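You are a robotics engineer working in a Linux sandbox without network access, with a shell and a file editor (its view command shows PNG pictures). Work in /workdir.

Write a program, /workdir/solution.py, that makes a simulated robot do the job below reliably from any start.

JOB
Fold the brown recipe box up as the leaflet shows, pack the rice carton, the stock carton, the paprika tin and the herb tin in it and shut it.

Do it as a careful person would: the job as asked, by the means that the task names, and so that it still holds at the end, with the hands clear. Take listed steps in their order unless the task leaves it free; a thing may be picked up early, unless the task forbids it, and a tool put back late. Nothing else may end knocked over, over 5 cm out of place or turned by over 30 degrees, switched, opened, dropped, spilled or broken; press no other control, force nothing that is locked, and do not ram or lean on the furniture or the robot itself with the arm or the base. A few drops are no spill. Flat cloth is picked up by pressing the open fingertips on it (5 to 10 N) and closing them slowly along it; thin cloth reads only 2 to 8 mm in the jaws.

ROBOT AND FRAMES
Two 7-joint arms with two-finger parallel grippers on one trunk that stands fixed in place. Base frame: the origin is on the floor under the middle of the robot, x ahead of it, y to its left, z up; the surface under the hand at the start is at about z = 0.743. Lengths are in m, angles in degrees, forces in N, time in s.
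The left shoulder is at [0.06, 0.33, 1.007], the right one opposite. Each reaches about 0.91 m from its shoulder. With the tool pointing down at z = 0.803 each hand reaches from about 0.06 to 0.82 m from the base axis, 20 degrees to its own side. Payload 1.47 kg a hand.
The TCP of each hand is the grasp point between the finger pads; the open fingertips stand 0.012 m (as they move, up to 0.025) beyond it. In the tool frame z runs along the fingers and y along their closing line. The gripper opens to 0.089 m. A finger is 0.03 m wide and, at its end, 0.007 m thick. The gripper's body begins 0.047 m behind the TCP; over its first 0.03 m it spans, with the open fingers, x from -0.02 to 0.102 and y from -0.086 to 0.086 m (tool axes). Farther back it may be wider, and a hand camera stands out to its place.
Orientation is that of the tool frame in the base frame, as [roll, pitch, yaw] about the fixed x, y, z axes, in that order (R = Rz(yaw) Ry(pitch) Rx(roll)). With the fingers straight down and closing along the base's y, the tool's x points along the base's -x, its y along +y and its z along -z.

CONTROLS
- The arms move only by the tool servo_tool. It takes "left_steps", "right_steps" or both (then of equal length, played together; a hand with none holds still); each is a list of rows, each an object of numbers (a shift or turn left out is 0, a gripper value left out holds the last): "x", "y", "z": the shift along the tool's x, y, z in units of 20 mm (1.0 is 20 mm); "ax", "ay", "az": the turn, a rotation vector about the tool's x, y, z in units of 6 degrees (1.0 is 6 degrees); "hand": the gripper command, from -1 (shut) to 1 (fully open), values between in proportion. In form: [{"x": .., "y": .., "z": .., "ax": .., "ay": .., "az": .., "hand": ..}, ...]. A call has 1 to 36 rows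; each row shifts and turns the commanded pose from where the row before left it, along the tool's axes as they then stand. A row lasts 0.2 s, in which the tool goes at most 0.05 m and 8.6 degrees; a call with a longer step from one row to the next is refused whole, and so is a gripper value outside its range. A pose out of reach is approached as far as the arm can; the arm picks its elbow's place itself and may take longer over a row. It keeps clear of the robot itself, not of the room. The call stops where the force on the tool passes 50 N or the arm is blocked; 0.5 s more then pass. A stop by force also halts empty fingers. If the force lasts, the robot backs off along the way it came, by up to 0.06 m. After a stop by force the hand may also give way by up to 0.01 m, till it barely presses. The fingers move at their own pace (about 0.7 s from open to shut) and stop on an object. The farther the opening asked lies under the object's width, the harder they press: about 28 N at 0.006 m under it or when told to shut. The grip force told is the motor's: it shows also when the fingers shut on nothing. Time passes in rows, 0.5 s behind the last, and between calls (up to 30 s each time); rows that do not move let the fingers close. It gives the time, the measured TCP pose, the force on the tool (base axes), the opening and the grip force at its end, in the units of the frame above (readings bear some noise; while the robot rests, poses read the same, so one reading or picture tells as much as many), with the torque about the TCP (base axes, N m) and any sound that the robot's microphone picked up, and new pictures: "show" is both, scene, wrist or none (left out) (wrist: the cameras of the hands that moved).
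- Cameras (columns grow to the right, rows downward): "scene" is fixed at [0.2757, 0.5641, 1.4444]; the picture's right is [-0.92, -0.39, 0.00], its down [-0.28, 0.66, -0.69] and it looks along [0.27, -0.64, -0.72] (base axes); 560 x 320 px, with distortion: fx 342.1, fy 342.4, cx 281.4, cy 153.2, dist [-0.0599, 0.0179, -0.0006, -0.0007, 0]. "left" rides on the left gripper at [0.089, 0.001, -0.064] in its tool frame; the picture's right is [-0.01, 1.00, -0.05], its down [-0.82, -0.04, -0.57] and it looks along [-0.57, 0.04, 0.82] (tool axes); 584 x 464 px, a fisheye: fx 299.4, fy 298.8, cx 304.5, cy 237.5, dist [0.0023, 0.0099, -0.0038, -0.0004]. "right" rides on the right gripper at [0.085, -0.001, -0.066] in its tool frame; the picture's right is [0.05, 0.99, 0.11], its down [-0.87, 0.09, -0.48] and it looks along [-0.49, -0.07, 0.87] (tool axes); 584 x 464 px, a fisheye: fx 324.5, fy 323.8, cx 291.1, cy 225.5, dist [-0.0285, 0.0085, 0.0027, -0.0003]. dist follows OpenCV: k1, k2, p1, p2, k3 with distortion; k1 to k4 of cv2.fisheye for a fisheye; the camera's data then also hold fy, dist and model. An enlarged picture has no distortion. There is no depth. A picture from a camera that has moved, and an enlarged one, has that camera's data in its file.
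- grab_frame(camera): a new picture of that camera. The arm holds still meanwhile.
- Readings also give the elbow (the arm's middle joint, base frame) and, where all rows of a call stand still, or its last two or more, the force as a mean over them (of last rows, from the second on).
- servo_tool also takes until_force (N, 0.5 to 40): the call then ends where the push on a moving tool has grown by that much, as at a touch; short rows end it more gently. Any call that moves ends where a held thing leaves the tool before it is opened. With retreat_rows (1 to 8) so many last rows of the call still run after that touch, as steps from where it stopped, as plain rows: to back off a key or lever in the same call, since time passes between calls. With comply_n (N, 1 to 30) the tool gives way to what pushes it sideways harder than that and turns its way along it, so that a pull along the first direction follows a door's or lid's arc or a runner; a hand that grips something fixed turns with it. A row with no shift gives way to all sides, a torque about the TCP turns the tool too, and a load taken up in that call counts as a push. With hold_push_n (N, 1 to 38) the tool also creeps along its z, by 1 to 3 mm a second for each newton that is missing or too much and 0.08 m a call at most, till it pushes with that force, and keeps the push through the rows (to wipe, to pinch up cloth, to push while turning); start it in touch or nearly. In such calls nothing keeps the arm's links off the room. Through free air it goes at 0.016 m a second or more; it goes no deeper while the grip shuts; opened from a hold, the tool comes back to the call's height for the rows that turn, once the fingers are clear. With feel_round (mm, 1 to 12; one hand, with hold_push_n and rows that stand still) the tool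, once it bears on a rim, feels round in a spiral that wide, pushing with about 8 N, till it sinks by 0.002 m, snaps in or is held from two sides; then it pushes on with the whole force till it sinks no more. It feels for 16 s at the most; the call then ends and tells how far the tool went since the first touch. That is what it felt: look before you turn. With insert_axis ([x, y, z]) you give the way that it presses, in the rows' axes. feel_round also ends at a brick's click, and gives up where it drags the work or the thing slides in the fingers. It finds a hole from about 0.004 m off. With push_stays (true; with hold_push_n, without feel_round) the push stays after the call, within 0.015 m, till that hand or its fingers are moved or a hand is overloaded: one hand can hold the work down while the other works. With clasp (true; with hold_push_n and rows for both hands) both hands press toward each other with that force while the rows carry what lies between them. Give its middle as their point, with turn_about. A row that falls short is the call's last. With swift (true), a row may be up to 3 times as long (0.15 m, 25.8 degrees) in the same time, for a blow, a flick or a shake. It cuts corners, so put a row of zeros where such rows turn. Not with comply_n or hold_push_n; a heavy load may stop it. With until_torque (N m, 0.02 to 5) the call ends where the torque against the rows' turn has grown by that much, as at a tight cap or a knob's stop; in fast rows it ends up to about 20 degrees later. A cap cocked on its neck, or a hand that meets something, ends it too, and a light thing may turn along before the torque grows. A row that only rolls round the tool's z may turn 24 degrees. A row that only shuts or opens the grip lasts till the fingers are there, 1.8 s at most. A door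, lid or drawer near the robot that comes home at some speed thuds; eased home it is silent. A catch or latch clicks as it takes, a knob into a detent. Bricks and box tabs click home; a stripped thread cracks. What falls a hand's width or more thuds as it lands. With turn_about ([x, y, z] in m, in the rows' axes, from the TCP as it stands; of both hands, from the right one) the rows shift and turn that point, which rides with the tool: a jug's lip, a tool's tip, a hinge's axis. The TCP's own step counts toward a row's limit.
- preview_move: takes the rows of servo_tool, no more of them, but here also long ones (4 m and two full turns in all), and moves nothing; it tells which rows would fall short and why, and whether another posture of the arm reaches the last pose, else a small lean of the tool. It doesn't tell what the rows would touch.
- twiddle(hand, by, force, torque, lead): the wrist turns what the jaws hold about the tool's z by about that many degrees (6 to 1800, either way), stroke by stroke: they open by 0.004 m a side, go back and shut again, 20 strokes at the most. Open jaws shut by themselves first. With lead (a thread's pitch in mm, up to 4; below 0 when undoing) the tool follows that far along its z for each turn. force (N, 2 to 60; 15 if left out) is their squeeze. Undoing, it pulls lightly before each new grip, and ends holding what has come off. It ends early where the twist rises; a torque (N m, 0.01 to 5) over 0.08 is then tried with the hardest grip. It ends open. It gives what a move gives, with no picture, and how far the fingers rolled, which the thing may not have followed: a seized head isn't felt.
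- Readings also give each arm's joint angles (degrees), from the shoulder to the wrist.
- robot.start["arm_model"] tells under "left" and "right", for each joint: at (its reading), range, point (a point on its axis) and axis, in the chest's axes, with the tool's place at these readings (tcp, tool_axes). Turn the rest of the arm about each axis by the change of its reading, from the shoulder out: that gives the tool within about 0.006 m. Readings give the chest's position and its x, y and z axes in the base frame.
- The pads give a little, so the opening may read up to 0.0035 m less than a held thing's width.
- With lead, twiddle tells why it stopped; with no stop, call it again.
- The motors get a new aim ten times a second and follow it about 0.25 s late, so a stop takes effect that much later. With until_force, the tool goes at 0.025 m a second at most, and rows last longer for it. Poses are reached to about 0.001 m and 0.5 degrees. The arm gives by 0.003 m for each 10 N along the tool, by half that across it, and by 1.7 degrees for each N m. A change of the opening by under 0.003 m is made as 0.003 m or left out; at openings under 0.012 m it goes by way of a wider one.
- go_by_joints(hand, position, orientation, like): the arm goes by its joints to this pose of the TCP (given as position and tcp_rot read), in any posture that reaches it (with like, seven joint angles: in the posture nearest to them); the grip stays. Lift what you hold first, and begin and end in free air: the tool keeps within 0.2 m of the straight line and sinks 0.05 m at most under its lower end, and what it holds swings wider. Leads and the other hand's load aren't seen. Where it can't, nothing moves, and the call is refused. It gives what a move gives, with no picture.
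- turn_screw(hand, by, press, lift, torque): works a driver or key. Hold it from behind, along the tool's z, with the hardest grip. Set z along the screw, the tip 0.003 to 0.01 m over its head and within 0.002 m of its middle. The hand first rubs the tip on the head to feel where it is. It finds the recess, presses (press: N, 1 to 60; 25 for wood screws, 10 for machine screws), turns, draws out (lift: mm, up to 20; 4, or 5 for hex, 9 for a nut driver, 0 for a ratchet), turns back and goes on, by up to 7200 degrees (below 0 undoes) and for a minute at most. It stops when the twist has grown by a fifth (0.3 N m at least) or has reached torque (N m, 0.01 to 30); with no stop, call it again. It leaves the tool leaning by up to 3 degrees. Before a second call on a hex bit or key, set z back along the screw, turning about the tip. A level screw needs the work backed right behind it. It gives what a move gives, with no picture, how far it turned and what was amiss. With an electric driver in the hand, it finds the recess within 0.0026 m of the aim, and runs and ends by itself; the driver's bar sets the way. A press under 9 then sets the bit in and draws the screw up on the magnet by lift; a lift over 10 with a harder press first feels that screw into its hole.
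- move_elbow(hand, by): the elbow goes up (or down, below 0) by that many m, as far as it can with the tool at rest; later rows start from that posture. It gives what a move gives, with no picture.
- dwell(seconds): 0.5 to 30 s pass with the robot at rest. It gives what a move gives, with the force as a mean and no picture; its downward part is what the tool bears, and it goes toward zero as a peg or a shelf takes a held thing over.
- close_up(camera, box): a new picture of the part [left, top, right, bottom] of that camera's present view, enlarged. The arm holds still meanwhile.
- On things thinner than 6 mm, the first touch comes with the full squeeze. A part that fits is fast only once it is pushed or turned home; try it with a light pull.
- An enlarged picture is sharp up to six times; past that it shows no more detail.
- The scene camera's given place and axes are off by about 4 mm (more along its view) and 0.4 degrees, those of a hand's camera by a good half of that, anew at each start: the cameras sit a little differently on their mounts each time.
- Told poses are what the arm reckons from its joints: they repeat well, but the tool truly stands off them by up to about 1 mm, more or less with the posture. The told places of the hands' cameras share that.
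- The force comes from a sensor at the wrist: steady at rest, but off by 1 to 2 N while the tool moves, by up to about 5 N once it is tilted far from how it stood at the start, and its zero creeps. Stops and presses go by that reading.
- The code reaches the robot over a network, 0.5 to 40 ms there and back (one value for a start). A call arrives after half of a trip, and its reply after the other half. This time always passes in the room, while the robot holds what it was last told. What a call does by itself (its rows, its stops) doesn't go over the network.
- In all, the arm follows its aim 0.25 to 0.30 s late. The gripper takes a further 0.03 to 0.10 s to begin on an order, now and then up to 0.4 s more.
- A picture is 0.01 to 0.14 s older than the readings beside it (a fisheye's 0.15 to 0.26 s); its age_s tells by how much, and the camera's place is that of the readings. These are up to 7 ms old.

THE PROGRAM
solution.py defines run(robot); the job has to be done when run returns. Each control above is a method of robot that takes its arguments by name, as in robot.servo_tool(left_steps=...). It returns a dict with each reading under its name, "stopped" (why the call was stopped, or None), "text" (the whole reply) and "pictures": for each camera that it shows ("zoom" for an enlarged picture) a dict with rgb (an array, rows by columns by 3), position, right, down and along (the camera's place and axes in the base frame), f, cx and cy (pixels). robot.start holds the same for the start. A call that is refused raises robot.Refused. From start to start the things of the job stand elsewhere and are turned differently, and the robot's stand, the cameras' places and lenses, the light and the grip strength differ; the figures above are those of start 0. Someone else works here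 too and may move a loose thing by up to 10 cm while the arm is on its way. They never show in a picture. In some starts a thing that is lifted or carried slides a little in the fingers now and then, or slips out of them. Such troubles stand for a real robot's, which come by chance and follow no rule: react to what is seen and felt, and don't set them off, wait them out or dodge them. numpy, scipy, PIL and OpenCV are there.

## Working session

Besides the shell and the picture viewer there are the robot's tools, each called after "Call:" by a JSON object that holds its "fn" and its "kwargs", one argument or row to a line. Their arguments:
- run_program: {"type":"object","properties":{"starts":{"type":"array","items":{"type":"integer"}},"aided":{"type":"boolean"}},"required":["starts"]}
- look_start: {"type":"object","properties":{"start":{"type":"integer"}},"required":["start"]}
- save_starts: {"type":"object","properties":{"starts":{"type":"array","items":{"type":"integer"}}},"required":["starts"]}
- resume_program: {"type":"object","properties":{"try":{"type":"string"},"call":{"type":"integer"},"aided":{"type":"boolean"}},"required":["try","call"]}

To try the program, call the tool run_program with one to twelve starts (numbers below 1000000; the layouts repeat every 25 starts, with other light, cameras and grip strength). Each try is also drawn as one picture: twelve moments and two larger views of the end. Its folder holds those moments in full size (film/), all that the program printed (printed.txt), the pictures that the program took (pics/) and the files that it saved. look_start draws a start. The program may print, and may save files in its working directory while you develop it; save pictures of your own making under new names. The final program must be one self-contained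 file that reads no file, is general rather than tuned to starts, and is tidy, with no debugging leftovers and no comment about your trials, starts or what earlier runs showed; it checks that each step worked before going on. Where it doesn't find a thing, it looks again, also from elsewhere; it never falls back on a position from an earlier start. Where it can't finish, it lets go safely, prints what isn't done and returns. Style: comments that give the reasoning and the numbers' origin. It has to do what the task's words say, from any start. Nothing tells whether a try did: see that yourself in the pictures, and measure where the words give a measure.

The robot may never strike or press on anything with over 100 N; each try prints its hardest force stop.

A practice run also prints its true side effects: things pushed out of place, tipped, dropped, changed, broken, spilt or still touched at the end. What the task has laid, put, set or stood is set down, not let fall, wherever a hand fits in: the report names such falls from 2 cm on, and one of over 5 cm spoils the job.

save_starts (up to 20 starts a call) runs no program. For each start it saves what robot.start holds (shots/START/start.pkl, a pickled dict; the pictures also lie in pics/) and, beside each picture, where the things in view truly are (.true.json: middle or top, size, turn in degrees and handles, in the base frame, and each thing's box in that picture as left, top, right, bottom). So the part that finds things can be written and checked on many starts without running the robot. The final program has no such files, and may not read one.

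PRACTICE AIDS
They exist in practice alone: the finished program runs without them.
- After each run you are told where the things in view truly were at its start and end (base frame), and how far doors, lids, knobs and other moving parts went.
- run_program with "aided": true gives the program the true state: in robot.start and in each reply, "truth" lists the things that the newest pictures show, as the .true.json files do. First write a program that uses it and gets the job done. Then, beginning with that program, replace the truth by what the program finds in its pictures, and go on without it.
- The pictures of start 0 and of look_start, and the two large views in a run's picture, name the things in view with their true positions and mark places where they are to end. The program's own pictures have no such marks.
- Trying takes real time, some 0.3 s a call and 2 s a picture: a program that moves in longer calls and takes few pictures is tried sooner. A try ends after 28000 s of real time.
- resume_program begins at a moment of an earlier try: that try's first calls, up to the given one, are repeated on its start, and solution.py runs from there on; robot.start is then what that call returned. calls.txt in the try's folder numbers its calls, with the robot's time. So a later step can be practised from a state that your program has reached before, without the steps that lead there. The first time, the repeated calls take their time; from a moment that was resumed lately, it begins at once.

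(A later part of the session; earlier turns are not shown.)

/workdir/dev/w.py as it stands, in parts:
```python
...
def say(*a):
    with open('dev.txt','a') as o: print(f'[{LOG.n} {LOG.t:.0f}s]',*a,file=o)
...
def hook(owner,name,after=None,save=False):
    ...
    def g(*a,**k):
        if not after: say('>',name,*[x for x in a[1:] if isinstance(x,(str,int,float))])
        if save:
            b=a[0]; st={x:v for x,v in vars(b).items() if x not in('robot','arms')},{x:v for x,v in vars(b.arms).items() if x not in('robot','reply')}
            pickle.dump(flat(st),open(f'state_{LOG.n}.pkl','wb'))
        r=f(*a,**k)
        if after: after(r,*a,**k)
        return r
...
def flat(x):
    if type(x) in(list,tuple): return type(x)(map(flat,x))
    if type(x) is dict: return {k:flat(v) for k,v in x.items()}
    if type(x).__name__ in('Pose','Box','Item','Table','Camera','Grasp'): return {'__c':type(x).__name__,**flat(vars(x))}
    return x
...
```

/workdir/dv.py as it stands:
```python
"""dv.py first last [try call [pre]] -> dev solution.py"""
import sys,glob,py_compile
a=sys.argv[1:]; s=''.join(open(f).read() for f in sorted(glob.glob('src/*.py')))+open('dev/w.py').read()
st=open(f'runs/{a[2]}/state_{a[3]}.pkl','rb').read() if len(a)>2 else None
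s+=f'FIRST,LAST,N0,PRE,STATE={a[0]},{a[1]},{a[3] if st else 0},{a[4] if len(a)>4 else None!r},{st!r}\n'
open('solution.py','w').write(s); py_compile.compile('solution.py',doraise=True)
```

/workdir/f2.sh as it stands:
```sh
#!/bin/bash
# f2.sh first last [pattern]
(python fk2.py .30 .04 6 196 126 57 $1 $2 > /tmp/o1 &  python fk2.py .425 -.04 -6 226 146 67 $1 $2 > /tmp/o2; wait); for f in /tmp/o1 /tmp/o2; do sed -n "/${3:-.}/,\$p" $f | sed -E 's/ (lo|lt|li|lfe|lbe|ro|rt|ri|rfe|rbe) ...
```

Call:
{"fn": "run_program", "kwargs": {
  "starts": [108,112,113,109,124,119],
  "aided": true
}}

```text
start 108: the program ran to its end; ended at 33 s after 18 calls; force stops 0; side effects: none; picture: runs/047_start108/film.png
truly, at the start (base frame, m): brown recipe box middle [0.587, -0.031, 0.745], turned -58.0 degrees; rice carton middle [0.538, -0.268, 0.757], turned 98.0 degrees; brown recipe box inside top [0.591, -0.029, 0.746], turned -58.0 degrees; stock carton middle [0.568, 0.329, 0.756], turned 96.0 degrees; paprika tin middle [0.77, -0.277, 0.759], turned -96.0 degrees; herb tin middle [0.721, 0.26, 0.759], turned -110.0 degrees; brown recipe box front wall middle [0.507, -0.082, 0.745], turned to 0.0 degrees (shut 90.0, open 0.0); brown recipe box right front ear middle [0.579, -0.195, 0.745], turned to -0.0 degrees (shut 90.0, open 0.0); brown recipe box left inner wall middle [0.481, 0.138, 0.745], turned to 0.0 degrees (shut 90.0, open 0.0); brown recipe box left wall top middle [0.498, 0.111, 0.745], turned to 0.0 degrees (shut 90.0, open 0.0); brown recipe box left front ear middle [0.436, 0.032, 0.745], turned to -0.0 degrees (shut 90.0, open 0.0); brown recipe box left outer wall middle [0.515, 0.084, 0.745], turned to 0.0 degrees (shut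 90.0, open 0.0); brown recipe box right outer wall middle [0.66, -0.147, 0.745], turned to 0.0 degrees (shut 90.0, open 0.0); brown recipe box left back ear middle [0.596, 0.132, 0.745], turned to 0.0 degrees (shut 90.0, open 0.0); brown recipe box right wall top middle [0.677, -0.174, 0.745], turned to 0.0 degrees (shut 90.0, open 0.0); brown recipe box right inner wall middle [0.694, -0.201, 0.745], turned to 0.0 degrees (shut 90.0, open 0.0)
truly, at the end (base frame, m): brown recipe box middle [0.588, -0.031, 0.745], turned -58.0 degrees; rice carton middle [0.538, -0.268, 0.757], turned 98.0 degrees; brown recipe box inside top [0.591, -0.029, 0.746], turned -58.0 degrees; stock carton middle [0.568, 0.329, 0.756], turned 96.0 degrees; paprika tin middle [0.77, -0.277, 0.759], turned -96.0 degrees; herb tin middle [0.721, 0.26, 0.759], turned -110.0 degrees; brown recipe box back wall middle [0.668, 0.02, 0.745], turned to -0.0 degrees (shut 90.0, open 0.0); brown recipe box front wall middle [0.507, -0.082, 0.745], turned to 0.0 degrees (shut 90.0, open 0.0); brown recipe box right outer wall middle [0.66, -0.147, 0.745], turned to 0.0 degrees (shut 90.0, open 0.0); brown recipe box left outer wall middle [0.515, 0.084, 0.745], turned to 0.0 degrees (shut 90.0, open 0.0); brown recipe box right back ear middle [0.738, -0.095, 0.745], turned to 0.0 degrees (shut 90.0, open 0.0); brown recipe box left back ear middle [0.596, 0.132, 0.745], turned to 0.0 degrees (shut 90.0, open 0.0); brown recipe box lid middle [0.748, 0.069, 0.745], turned to 0.0 degrees (shut 90.0, open 0.0); brown recipe box right wall top middle [0.677, -0.174, 0.745], turned to -0.0 degrees (shut 90.0, open 0.0); brown recipe box left wall top middle [0.498, 0.111, 0.745], turned to -0.0 degrees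 (shut 90.0, open 0.0); brown recipe box right front ear middle [0.579, -0.195, 0.745], turned to 0.0 degrees (shut 90.0, open 0.0)
truly, parts that move: brown recipe box front wall turns from 90 (shut) to 0 (open) degrees: 0 at the start, 0 to 0 on the way, 0 at the end; brown recipe box right front ear turns from 90 (shut) to 0 (open) degrees: -0 at the start, -0 to -0 on the way, 0 at the end; brown recipe box left inner wall turns from 90 (shut) to 0 (open) degrees: 0 at the start, 0 to 0 on the way, 0 at the end; brown recipe box left wall top turns from 90 (shut) to 0 (open) degrees: 0 at the start, 0 to 0 on the way, -0 at the end; brown recipe box left front ear turns from 90 (shut) to 0 (open) degrees: -0 at the start, -0 to -0 on the way, -0 at the end; brown recipe box left outer wall turns from 90 (shut) to 0 (open) degrees: 0 at the start, 0 to 0 on the way, 0 at the end; brown recipe box right outer wall turns from 90 (shut) to 0 (open) degrees: 0 at the start, 0 to 0 on the way, 0 at the end; brown recipe box left back ear turns from 90 (shut) to 0 (open) degrees: 0 at the start, 0 to 0 on the way, 0 at the end
Traceback (most recent call last):
  File "solution.py", line 1705, in run
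    try: _run(LOG)
         ~~~~^^^^^
  File "solution.py", line 1630, in run
    step(bench)
    ~~~~^^^^^^^
  File "solution.py", line 1669, in g
    pickle.dump(flat(st),open(f'state_{LOG.n}.pkl','wb'))
    ~~~~~~~~~~~^^^^^^^^^^^^^^^^^^^^^^^^^^^^^^^^^^^^^^^^^^
_pickle.PicklingError: Can't pickle <class '<run_path>.View'>: import of module '<run_path>' failed

start 112: the program ran to its end; ended at 33 s after 18 calls; force stops 0; side effects: none; picture: runs/047_start112/film.png
truly, at the start (base frame, m): brown recipe box middle [0.565, 0.113, 0.739], turned 179.0 degrees; rice carton middle [0.49, 0.329, 0.753], turned -106.0 degrees; brown recipe box inside top [0.565, 0.109, 0.741], turned 179.0 degrees; stock carton middle [0.689, -0.267, 0.752], turned -142.0 degrees; paprika tin middle [0.432, -0.278, 0.752], turned -108.0 degrees; herb tin middle [0.66, 0.269, 0.752], turned -114.0 degrees; brown recipe box right lid wing middle [0.443, -0.088, 0.739], turned to 0.0 degrees (shut 90.0, open 0.0); brown recipe box right front ear middle [0.428, 0.216, 0.739], turned to -0.0 degrees (shut 90.0, open 0.0); brown recipe box tuck flap middle [0.559, -0.185, 0.739], turned to 0.0 degrees (shut 90.0, open 0.0); brown recipe box lid middle [0.561, -0.089, 0.739], turned to 0.0 degrees (shut 90.0, open 0.0); brown recipe box front wall middle [0.566, 0.215, 0.739], turned to 0.0 degrees (shut 90.0, open 0.0); brown recipe box right back ear middle [0.425, 0.015, 0.739], turned to 0.0 degrees (shut 90.0, open 0.0); brown recipe box right outer wall middle [0.427, 0.116, 0.739], turned to -0.0 degrees (shut 90.0, open 0.0); brown recipe box right wall top middle [0.395, 0.116, 0.739], turned to 0.0 degrees (shut 90.0, open 0.0); brown recipe box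 right inner wall middle [0.364, 0.117, 0.739], turned to -0.0 degrees (shut 90.0, open 0.0); brown recipe box back wall middle [0.563, 0.011, 0.739], turned to -0.0 degrees (shut 90.0, open 0.0)
truly, at the end (base frame, m): brown recipe box middle [0.565, 0.113, 0.739], turned 179.0 degrees; rice carton middle [0.49, 0.329, 0.753], turned -106.0 degrees; brown recipe box inside top [0.565, 0.109, 0.741], turned 179.0 degrees; stock carton middle [0.689, -0.267, 0.752], turned -142.0 degrees; paprika tin middle [0.432, -0.278, 0.752], turned -108.0 degrees; herb tin middle [0.66, 0.269, 0.752], turned -114.0 degrees; brown recipe box back wall middle [0.563, 0.011, 0.739], turned to -0.0 degrees (shut 90.0, open 0.0); brown recipe box front wall middle [0.567, 0.215, 0.739], turned to 0.0 degrees (shut 90.0, open 0.0); brown recipe box left outer wall middle [0.702, 0.111, 0.739], turned to 0.0 degrees (shut 90.0, open 0.0); brown recipe box right outer wall middle [0.428, 0.115, 0.739], turned to 0.0 degrees (shut 90.0, open 0.0); brown recipe box left back ear middle [0.701, 0.01, 0.739], turned to 0.0 degrees (shut 90.0, open 0.0); brown recipe box right back ear middle [0.425, 0.015, 0.739], turned to 0.0 degrees (shut 90.0, open 0.0); brown recipe box left wall top middle [0.734, 0.11, 0.739], turned to -0.0 degrees (shut 90.0, open 0.0); brown recipe box right wall top middle [0.396, 0.116, 0.739], turned to -0.0 degrees (shut 90.0, open 0.0); brown recipe box lid middle [0.561, -0.089, 0.739], turned to 0.0 degrees (shut 90.0, open 0.0); brown recipe box left front ear middle [0.705, 0.211, 0.739], turned to 0.0 degrees (shut 90.0, open 0.0)
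truly, parts that move: brown recipe box right lid wing turns from 90 (shut) to 0 (open) degrees: 0 at the start, 0 to 0 on the way, 0 at the end; brown recipe box right front ear turns from 90 (shut) to 0 (open) degrees: -0 at the start, -0 to -0 on the way, 0 at the end; brown recipe box tuck flap turns from 90 (shut) to 0 (open) degrees: 0 at the start, 0 to 0 on the way, 0 at the end; brown recipe box lid turns from 90 (shut) to 0 (open) degrees: 0 at the start, 0 to 0 on the way, 0 at the end; brown recipe box front wall turns from 90 (shut) to 0 (open) degrees: 0 at the start, 0 to 0 on the way, 0 at the end; brown recipe box right back ear turns from 90 (shut) to 0 (open) degrees: 0 at the start, 0 to 0 on the way, 0 at the end; brown recipe box right outer wall turns from 90 (shut) to 0 (open) degrees: -0 at the start, -0 to -0 on the way, 0 at the end; brown recipe box right wall top turns from 90 (shut) to 0 (open) degrees: 0 at the start, 0 to 0 on the way, -0 at the end
Traceback (most recent call last):
  File "solution.py", line 1705, in run
    try: _run(LOG)
         ~~~~^^^^^
  File "solution.py", line 1630, in run
    step(bench)
    ~~~~^^^^^^^
  File "solution.py", line 1669, in g
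    pickle.dump(flat(st),open(f'state_{LOG.n}.pkl','wb'))
    ~~~~~~~~~~~^^^^^^^^^^^^^^^^^^^^^^^^^^^^^^^^^^^^^^^^^^
_pickle.PicklingError: Can't pickle <class '<run_path>.View'>: import of module '<run_path>' failed

start 113: the program ran to its end; ended at 33 s after 18 calls; force stops 0; side effects: none; picture: runs/047_start113/film.png
truly, at the start (base frame, m): brown recipe box middle [0.5, 0.071, 0.746], turned -85.0 degrees; rice carton middle [0.554, -0.21, 0.758], turned -102.0 degrees; brown recipe box inside top [0.505, 0.071, 0.747], turned -85.0 degrees; stock carton middle [0.421, 0.398, 0.756], turned -101.0 degrees; paprika tin middle [0.663, 0.35, 0.758], turned -82.0 degrees; herb tin middle [0.679, -0.154, 0.758], turned -81.0 degrees; brown recipe box right front ear middle [0.413, -0.075, 0.746], turned to -0.0 degrees (shut 90.0, open 0.0); brown recipe box right wall top middle [0.515, -0.104, 0.746], turned to 0.0 degrees (shut 90.0, open 0.0); brown recipe box right inner wall middle [0.518, -0.138, 0.746], turned to 0.0 degrees (shut 90.0, open 0.0); brown recipe box right outer wall middle [0.512, -0.07, 0.746], turned to 0.0 degrees (shut 90.0, open 0.0); brown recipe box left front ear middle [0.39, 0.2, 0.746], turned to -0.0 degrees (shut 90.0, open 0.0); brown recipe box left outer wall middle [0.489, 0.212, 0.746], turned to 0.0 degrees (shut 90.0, open 0.0); brown recipe box left wall top middle [0.486, 0.246, 0.746], turned to 0.0 degrees (shut 90.0, open 0.0); brown recipe box left inner wall middle [0.483, 0.28, 0.746], turned to 0.0 degrees (shut 90.0, open 0.0); brown recipe box right back ear middle [0.611, -0.058, 0.746], turned to 0.0 degrees (shut 90.0, open 0.0); brown recipe box front wall middle [0.4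, 0.063, 0.746], turned to 0.0 degrees (shut 90.0, open 0.0)
truly, at the end (base frame, m): brown recipe box middle [0.5, 0.071, 0.746], turned -85.0 degrees; rice carton middle [0.554, -0.21, 0.758], turned -102.0 degrees; brown recipe box inside top [0.505, 0.071, 0.747], turned -85.0 degrees; stock carton middle [0.421, 0.398, 0.756], turned -101.0 degrees; paprika tin middle [0.663, 0.35, 0.758], turned -82.0 degrees; herb tin middle [0.679, -0.154, 0.758], turned -81.0 degrees; brown recipe box back wall middle [0.601, 0.079, 0.746], turned to 0.0 degrees (shut 90.0, open 0.0); brown recipe box front wall middle [0.4, 0.063, 0.746], turned to 0.0 degrees (shut 90.0, open 0.0); brown recipe box left outer wall middle [0.489, 0.212, 0.746], turned to 0.0 degrees (shut 90.0, open 0.0); brown recipe box right outer wall middle [0.512, -0.07, 0.746], turned to 0.0 degrees (shut 90.0, open 0.0); brown recipe box left back ear middle [0.588, 0.216, 0.746], turned to 0.0 degrees (shut 90.0, open 0.0); brown recipe box right back ear middle [0.611, -0.058, 0.746], turned to 0.0 degrees (shut 90.0, open 0.0); brown recipe box left wall top middle [0.486, 0.246, 0.746], turned to -0.0 degrees (shut 90.0, open 0.0); brown recipe box right wall top middle [0.515, -0.104, 0.746], turned to -0.0 degrees (shut 90.0, open 0.0); brown recipe box lid middle [0.7, 0.087, 0.746], turned to -0.0 degrees (shut 90.0, open 0.0); brown recipe box left front ear middle [0.39, 0.2, 0.746], turned to 0.0 degrees (shut 90.0, open 0.0)
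truly, parts that move: brown recipe box right front ear turns from 90 (shut) to 0 (open) degrees: -0 at the start, -0 to -0 on the way, -0 at the end; brown recipe box right wall top turns from 90 (shut) to 0 (open) degrees: 0 at the start, 0 to 0 on the way, -0 at the end; brown recipe box right inner wall turns from 90 (shut) to 0 (open) degrees: 0 at the start, 0 to 0 on the way, 0 at the end; brown recipe box right outer wall turns from 90 (shut) to 0 (open) degrees: 0 at the start, 0 to 0 on the way, 0 at the end; brown recipe box left front ear turns from 90 (shut) to 0 (open) degrees: -0 at the start, -0 to -0 on the way, 0 at the end; brown recipe box left outer wall turns from 90 (shut) to 0 (open) degrees: 0 at the start, 0 to 0 on the way, 0 at the end; brown recipe box left wall top turns from 90 (shut) to 0 (open) degrees: 0 at the start, 0 to 0 on the way, -0 at the end; brown recipe box left inner wall turns from 90 (shut) to 0 (open) degrees: 0 at the start, 0 to 0 on the way, 0 at the end
Traceback (most recent call last):
  File "solution.py", line 1705, in run
    try: _run(LOG)
         ~~~~^^^^^
  File "solution.py", line 1630, in run
    step(bench)
    ~~~~^^^^^^^
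  File "solution.py", line 1669, in g
    pickle.dump(flat(st),open(f'state_{LOG.n}.pkl','wb'))
    ~~~~~~~~~~~^^^^^^^^^^^^^^^^^^^^^^^^^^^^^^^^^^^^^^^^^^
_pickle.PicklingError: Can't pickle <class '<run_path>.View'>: import of module '<run_path>' failed

start 109: the program ran to its end; ended at 34 s after 18 calls; force stops 0; side effects: none; picture: runs/047_start109/film.png
truly, at the start (base frame, m): brown recipe box middle [0.55, -0.055, 0.74], turned -100.0 degrees; rice carton middle [0.606, 0.207, 0.754], turned -107.0 degrees; brown recipe box inside top [0.554, -0.055, 0.742], turned -100.0 degrees; stock carton middle [0.714, -0.392, 0.752], turned 128.0 degrees; paprika tin middle [0.53, -0.419, 0.753], turned -84.0 degrees; herb tin middle [0.792, 0.104, 0.753], turned -112.0 degrees; brown recipe box right inner wall middle [0.516, -0.254, 0.74], turned to 0.0 degrees (shut 90.0, open 0.0); brown recipe box right wall top middle [0.522, -0.219, 0.74], turned to 0.0 degrees (shut 90.0, open 0.0); brown recipe box right front ear middle [0.43, -0.161, 0.74], turned to -0.0 degrees (shut 90.0, open 0.0); brown recipe box right outer wall middle [0.528, -0.184, 0.74], turned to 0.0 degrees (shut 90.0, open 0.0); brown recipe box left front ear middle [0.473, 0.086, 0.74], turned to -0.0 degrees (shut 90.0, open 0.0); brown recipe box left outer wall middle [0.572, 0.075, 0.74], turned to 0.0 degrees (shut 90.0, open 0.0); brown recipe box left wall top middle [0.578, 0.11, 0.74], turned to 0.0 degrees (shut 90.0, open 0.0); brown recipe box left inner wall middle [0.584, 0.145, 0.74], turned to 0.0 degrees (shut 90.0, open 0.0); brown recipe box front wall middle [0.45, -0.037, 0.74], turned to 0.0 degrees (shut 90.0, open 0.0); brown recipe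 box right back ear middle [0.628, -0.195, 0.74], turned to 0.0 degrees (shut 90.0, open 0.0)
truly, at the end (base frame, m): brown recipe box middle [0.55, -0.054, 0.74], turned -100.0 degrees; rice carton middle [0.606, 0.207, 0.754], turned -107.0 degrees; brown recipe box inside top [0.554, -0.055, 0.742], turned -100.0 degrees; stock carton middle [0.714, -0.392, 0.752], turned 128.0 degrees; paprika tin middle [0.53, -0.419, 0.753], turned -84.0 degrees; herb tin middle [0.792, 0.104, 0.753], turned -112.0 degrees; brown recipe box back wall middle [0.65, -0.072, 0.74], turned to 0.0 degrees (shut 90.0, open 0.0); brown recipe box front wall middle [0.45, -0.037, 0.74], turned to 0.0 degrees (shut 90.0, open 0.0); brown recipe box right outer wall middle [0.528, -0.184, 0.74], turned to 0.0 degrees (shut 90.0, open 0.0); brown recipe box left outer wall middle [0.572, 0.075, 0.74], turned to 0.0 degrees (shut 90.0, open 0.0); brown recipe box right back ear middle [0.628, -0.195, 0.74], turned to 0.0 degrees (shut 90.0, open 0.0); brown recipe box left back ear middle [0.67, 0.053, 0.74], turned to 0.0 degrees (shut 90.0, open 0.0); brown recipe box right wall top middle [0.522, -0.219, 0.74], turned to -0.0 degrees (shut 90.0, open 0.0); brown recipe box left wall top middle [0.579, 0.11, 0.74], turned to -0.0 degrees (shut 90.0, open 0.0); brown recipe box right front ear middle [0.43, -0.161, 0.74], turned to 0.0 degrees (shut 90.0, open 0.0); brown recipe box left front ear middle [0.473, 0.086, 0.74], turned to 0.0 degrees (shut 90.0, open 0.0)
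truly, parts that move: brown recipe box right inner wall turns from 90 (shut) to 0 (open) degrees: 0 at the start, 0 to 0 on the way, 0 at the end; brown recipe box right wall top turns from 90 (shut) to 0 (open) degrees: 0 at the start, 0 to 0 on the way, -0 at the end; brown recipe box right front ear turns from 90 (shut) to 0 (open) degrees: -0 at the start, -0 to -0 on the way, 0 at the end; brown recipe box right outer wall turns from 90 (shut) to 0 (open) degrees: 0 at the start, 0 to 0 on the way, 0 at the end; brown recipe box left front ear turns from 90 (shut) to 0 (open) degrees: -0 at the start, -0 to -0 on the way, 0 at the end; brown recipe box left outer wall turns from 90 (shut) to 0 (open) degrees: 0 at the start, 0 to 0 on the way, 0 at the end; brown recipe box left wall top turns from 90 (shut) to 0 (open) degrees: 0 at the start, 0 to 0 on the way, -0 at the end; brown recipe box left inner wall turns from 90 (shut) to 0 (open) degrees: 0 at the start, 0 to 0 on the way, 0 at the end
Traceback (most recent call last):
  File "solution.py", line 1705, in run
    try: _run(LOG)
         ~~~~^^^^^
  File "solution.py", line 1630, in run
    step(bench)
    ~~~~^^^^^^^
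  File "solution.py", line 1669, in g
    pickle.dump(flat(st),open(f'state_{LOG.n}.pkl','wb'))
    ~~~~~~~~~~~^^^^^^^^^^^^^^^^^^^^^^^^^^^^^^^^^^^^^^^^^^
_pickle.PicklingError: Can't pickle <class '<run_path>.View'>: import of module '<run_path>' failed

start 124: the program ran to its end; ended at 34 s after 18 calls; force stops 0; side effects: none; picture: runs/047_start124/film.png
truly, at the start (base frame, m): brown recipe box middle [0.54, -0.01, 0.74], turned -92.0 degrees; rice carton middle [0.478, 0.331, 0.754], turned -102.0 degrees; brown recipe box inside top [0.544, -0.01, 0.742], turned -92.0 degrees; stock carton middle [0.523, -0.268, 0.751], turned -84.0 degrees; paprika tin middle [0.677, 0.293, 0.753], turned -62.0 degrees; herb tin middle [0.773, -0.233, 0.753], turned -84.0 degrees; brown recipe box left inner wall middle [0.546, 0.196, 0.74], turned to 0.0 degrees (shut 90.0, open 0.0); brown recipe box left wall top middle [0.545, 0.161, 0.74], turned to 0.0 degrees (shut 90.0, open 0.0); brown recipe box left outer wall middle [0.544, 0.126, 0.74], turned to 0.0 degrees (shut 90.0, open 0.0); brown recipe box right front ear middle [0.437, -0.138, 0.74], turned to -0.0 degrees (shut 90.0, open 0.0); brown recipe box left front ear middle [0.445, 0.125, 0.74], turned to -0.0 degrees (shut 90.0, open 0.0); brown recipe box right inner wall middle [0.533, -0.215, 0.74], turned to 0.0 degrees (shut 90.0, open 0.0); brown recipe box right wall top middle [0.534, -0.181, 0.74], turned to 0.0 degrees (shut 90.0, open 0.0); brown recipe box left back ear middle [0.643, 0.119, 0.74], turned to 0.0 degrees (shut 90.0, open 0.0); brown recipe box right outer wall middle [0.536, -0.146, 0.74], turned to 0.0 degrees (shut 90.0, open 0.0); brown recipe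 box front wall middle [0.44, -0.006, 0.74], turned to 0.0 degrees (shut 90.0, open 0.0)
truly, at the end (base frame, m): brown recipe box middle [0.54, -0.009, 0.74], turned -92.0 degrees; rice carton middle [0.478, 0.331, 0.754], turned -102.0 degrees; brown recipe box inside top [0.544, -0.009, 0.742], turned -92.0 degrees; stock carton middle [0.523, -0.268, 0.751], turned -84.0 degrees; paprika tin middle [0.677, 0.293, 0.753], turned -62.0 degrees; herb tin middle [0.773, -0.233, 0.753], turned -84.0 degrees; brown recipe box back wall middle [0.64, -0.012, 0.74], turned to -0.0 degrees (shut 90.0, open 0.0); brown recipe box front wall middle [0.44, -0.006, 0.74], turned to 0.0 degrees (shut 90.0, open 0.0); brown recipe box right outer wall middle [0.536, -0.145, 0.74], turned to 0.0 degrees (shut 90.0, open 0.0); brown recipe box left outer wall middle [0.544, 0.127, 0.74], turned to 0.0 degrees (shut 90.0, open 0.0); brown recipe box right back ear middle [0.635, -0.144, 0.74], turned to 0.0 degrees (shut 90.0, open 0.0); brown recipe box left back ear middle [0.643, 0.119, 0.74], turned to 0.0 degrees (shut 90.0, open 0.0); brown recipe box right wall top middle [0.535, -0.18, 0.74], turned to -0.0 degrees (shut 90.0, open 0.0); brown recipe box left wall top middle [0.545, 0.162, 0.74], turned to -0.0 degrees (shut 90.0, open 0.0); brown recipe box right front ear middle [0.437, -0.138, 0.74], turned to 0.0 degrees (shut 90.0, open 0.0); brown recipe box lid middle [0.739, -0.015, 0.74], turned to 0.0 degrees (shut 90.0, open 0.0)
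truly, parts that move: brown recipe box left inner wall turns from 90 (shut) to 0 (open) degrees: 0 at the start, 0 to 0 on the way, 0 at the end; brown recipe box left wall top turns from 90 (shut) to 0 (open) degrees: 0 at the start, 0 to 0 on the way, -0 at the end; brown recipe box left outer wall turns from 90 (shut) to 0 (open) degrees: 0 at the start, 0 to 0 on the way, 0 at the end; brown recipe box right front ear turns from 90 (shut) to 0 (open) degrees: -0 at the start, -0 to -0 on the way, 0 at the end; brown recipe box left front ear turns from 90 (shut) to 0 (open) degrees: -0 at the start, -0 to -0 on the way, 0 at the end; brown recipe box right inner wall turns from 90 (shut) to 0 (open) degrees: 0 at the start, 0 to 0 on the way, 0 at the end; brown recipe box right wall top turns from 90 (shut) to 0 (open) degrees: 0 at the start, 0 to 0 on the way, -0 at the end; brown recipe box left back ear turns from 90 (shut) to 0 (open) degrees: 0 at the start, 0 to 0 on the way, 0 at the end
Traceback (most recent call last):
  File "solution.py", line 1705, in run
    try: _run(LOG)
         ~~~~^^^^^
  File "solution.py", line 1630, in run
    step(bench)
    ~~~~^^^^^^^
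  File "solution.py", line 1669, in g
    pickle.dump(flat(st),open(f'state_{LOG.n}.pkl','wb'))
    ~~~~~~~~~~~^^^^^^^^^^^^^^^^^^^^^^^^^^^^^^^^^^^^^^^^^^
_pickle.PicklingError: Can't pickle <class '<run_path>.View'>: import of module '<run_path>' failed

start 119: the program ran to its end; ended at 33 s after 18 calls; force stops 0; side effects: none; picture: runs/047_start119/film.png
truly, at the start (base frame, m): brown recipe box middle [0.537, -0.017, 0.747], turned -98.0 degrees; rice carton middle [0.594, 0.266, 0.761], turned -103.0 degrees; brown recipe box inside top [0.541, -0.017, 0.748], turned -98.0 degrees; stock carton middle [0.676, -0.252, 0.759], turned 14.0 degrees; paprika tin middle [0.739, 0.218, 0.76], turned -77.0 degrees; herb tin middle [0.468, -0.339, 0.76], turned -78.0 degrees; brown recipe box right inner wall middle [0.506, -0.22, 0.747], turned to 0.0 degrees (shut 90.0, open 0.0); brown recipe box right back ear middle [0.616, -0.155, 0.747], turned to 0.0 degrees (shut 90.0, open 0.0); brown recipe box right wall top middle [0.512, -0.184, 0.747], turned to 0.0 degrees (shut 90.0, open 0.0); brown recipe box right outer wall middle [0.517, -0.147, 0.747], turned to 0.0 degrees (shut 90.0, open 0.0); brown recipe box right lid wing middle [0.719, -0.158, 0.747], turned to 0.0 degrees (shut 90.0, open 0.0); brown recipe box left front ear middle [0.457, 0.121, 0.747], turned to -0.0 degrees (shut 90.0, open 0.0); brown recipe box right front ear middle [0.42, -0.126, 0.747], turned to -0.0 degrees (shut 90.0, open 0.0); brown recipe box back wall middle [0.636, -0.032, 0.747], turned to -0.0 degrees (shut 90.0, open 0.0); brown recipe box left outer wall middle [0.556, 0.114, 0.747], turned to 0.0 degrees (shut 90.0, open 0.0);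 brown recipe box left wall top middle [0.561, 0.15, 0.747], turned to 0.0 degrees (shut 90.0, open 0.0)
truly, at the end (base frame, m): brown recipe box middle [0.537, -0.017, 0.747], turned -98.0 degrees; rice carton middle [0.594, 0.266, 0.761], turned -103.0 degrees; brown recipe box inside top [0.541, -0.017, 0.749], turned -98.0 degrees; stock carton middle [0.676, -0.252, 0.759], turned 14.0 degrees; paprika tin middle [0.739, 0.218, 0.76], turned -77.0 degrees; herb tin middle [0.468, -0.339, 0.76], turned -78.0 degrees; brown recipe box back wall middle [0.636, -0.032, 0.747], turned to -0.0 degrees (shut 90.0, open 0.0); brown recipe box front wall middle [0.438, -0.002, 0.747], turned to 0.0 degrees (shut 90.0, open 0.0); brown recipe box right outer wall middle [0.517, -0.147, 0.747], turned to 0.0 degrees (shut 90.0, open 0.0); brown recipe box left outer wall middle [0.556, 0.114, 0.747], turned to 0.0 degrees (shut 90.0, open 0.0); brown recipe box right back ear middle [0.617, -0.155, 0.747], turned to 0.0 degrees (shut 90.0, open 0.0); brown recipe box left back ear middle [0.653, 0.092, 0.747], turned to 0.0 degrees (shut 90.0, open 0.0); brown recipe box right wall top middle [0.512, -0.184, 0.747], turned to -0.0 degrees (shut 90.0, open 0.0); brown recipe box left wall top middle [0.562, 0.15, 0.747], turned to -0.0 degrees (shut 90.0, open 0.0); brown recipe box right front ear middle [0.42, -0.126, 0.747], turned to 0.0 degrees (shut 90.0, open 0.0); brown recipe box left front ear middle [0.457, 0.122, 0.747], turned to 0.0 degrees (shut 90.0, open 0.0)
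truly, parts that move: brown recipe box right inner wall turns from 90 (shut) to 0 (open) degrees: 0 at the start, 0 to 0 on the way, 0 at the end; brown recipe box right back ear turns from 90 (shut) to 0 (open) degrees: 0 at the start, 0 to 0 on the way, 0 at the end; brown recipe box right wall top turns from 90 (shut) to 0 (open) degrees: 0 at the start, 0 to 0 on the way, -0 at the end; brown recipe box right outer wall turns from 90 (shut) to 0 (open) degrees: 0 at the start, 0 to 0 on the way, 0 at the end; brown recipe box right lid wing turns from 90 (shut) to 0 (open) degrees: 0 at the start, 0 to 0 on the way, 0 at the end; brown recipe box left front ear turns from 90 (shut) to 0 (open) degrees: -0 at the start, -0 to -0 on the way, 0 at the end; brown recipe box right front ear turns from 90 (shut) to 0 (open) degrees: -0 at the start, -0 to -0 on the way, 0 at the end; brown recipe box back wall turns from 90 (shut) to 0 (open) degrees: -0 at the start, -0 to -0 on the way, -0 at the end
Traceback (most recent call last):
  File "solution.py", line 1705, in run
    try: _run(LOG)
         ~~~~^^^^^
  File "solution.py", line 1630, in run
    step(bench)
    ~~~~^^^^^^^
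  File "solution.py", line 1669, in g
    pickle.dump(flat(st),open(f'state_{LOG.n}.pkl','wb'))
    ~~~~~~~~~~~^^^^^^^^^^^^^^^^^^^^^^^^^^^^^^^^^^^^^^^^^^
_pickle.PicklingError: Can't pickle <class '<run_path>.View'>: import of module '<run_path>' failed
```

```bash
cd /workdir && python - <<'E'
s=open('/workdir/dev/w.py').read()
s=s.replace("if x not in('robot','arms')}","if x not in('robot','arms','latest')}")
s=s.replace("            pickle.dump(flat(st),open(f'state_{LOG.n}.pkl','wb'))","            with contextlib.suppress(Exception): pickle.dump(flat(st),open(f'state_{LOG.n}.pkl','wb'))")
s=s.replace("        if after: after(r,*a,**k)","        try: after and after(r,*a,**k)\n        except Exception as e: say('hook',repr(e))")
open('/workdir/dev/w.py','w').write(s)
E
./f2.sh 1 5 pack_item | head -24; python dv.py 0 7; python -m pyflakes solution.py 2>&1 | head
```

```text
[pack_item] t=342 [475.1  49.2] 6.6 tilt0 front=85 back=85
    touch R.pad/sc:48.0 | near
[pack_item] t=370 [475.5  49.1] 6.4 tilt0 front=85 back=85
    touch L.pad/pt:48.0 | near 
[pack_item] t=396 [475.8  49. ] 6.2 tilt0 front=85 back=85
    touch R.pad/ht:48.0 | near 
[pack_item] t=422 [476.2  48.8] 6.1 tilt0 front=85 back=85
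    touch L.pad/rc:48.0 | near
[array([-44.,   2.,   3.]), array([55.,  2.,  3.]), array([11., 33.,  3.]), array([ 10., -30.,   3.])]
[pack_item] t=417 [530.6 -41.2] -4.9 tilt0 front=85 back=85
    touch R.pad/sc:48.0 | near
[pack_item] t=452 [530.9 -41.4] -5.1 tilt0 front=85 back=85
    touch L.pad/pt:48.3 | near 
[pack_item] t=481 [531.1 -41.6] -5.2 tilt0 front=85 back=85
    touch R.pad/ht:51.0 | near 
  elbow left
[pack_item] t=506 [531.4 -41.7] -5.3 tilt0 front=85 back=85
    touch L.pad/rc:48.0 | near 
[array([-41.,   2.,   3.]), array([66.,  2.,  3.]), array([16., 42.,  3.]), array([ 16., -40.,   3.])]
python3.13: No module named pyflakes
```

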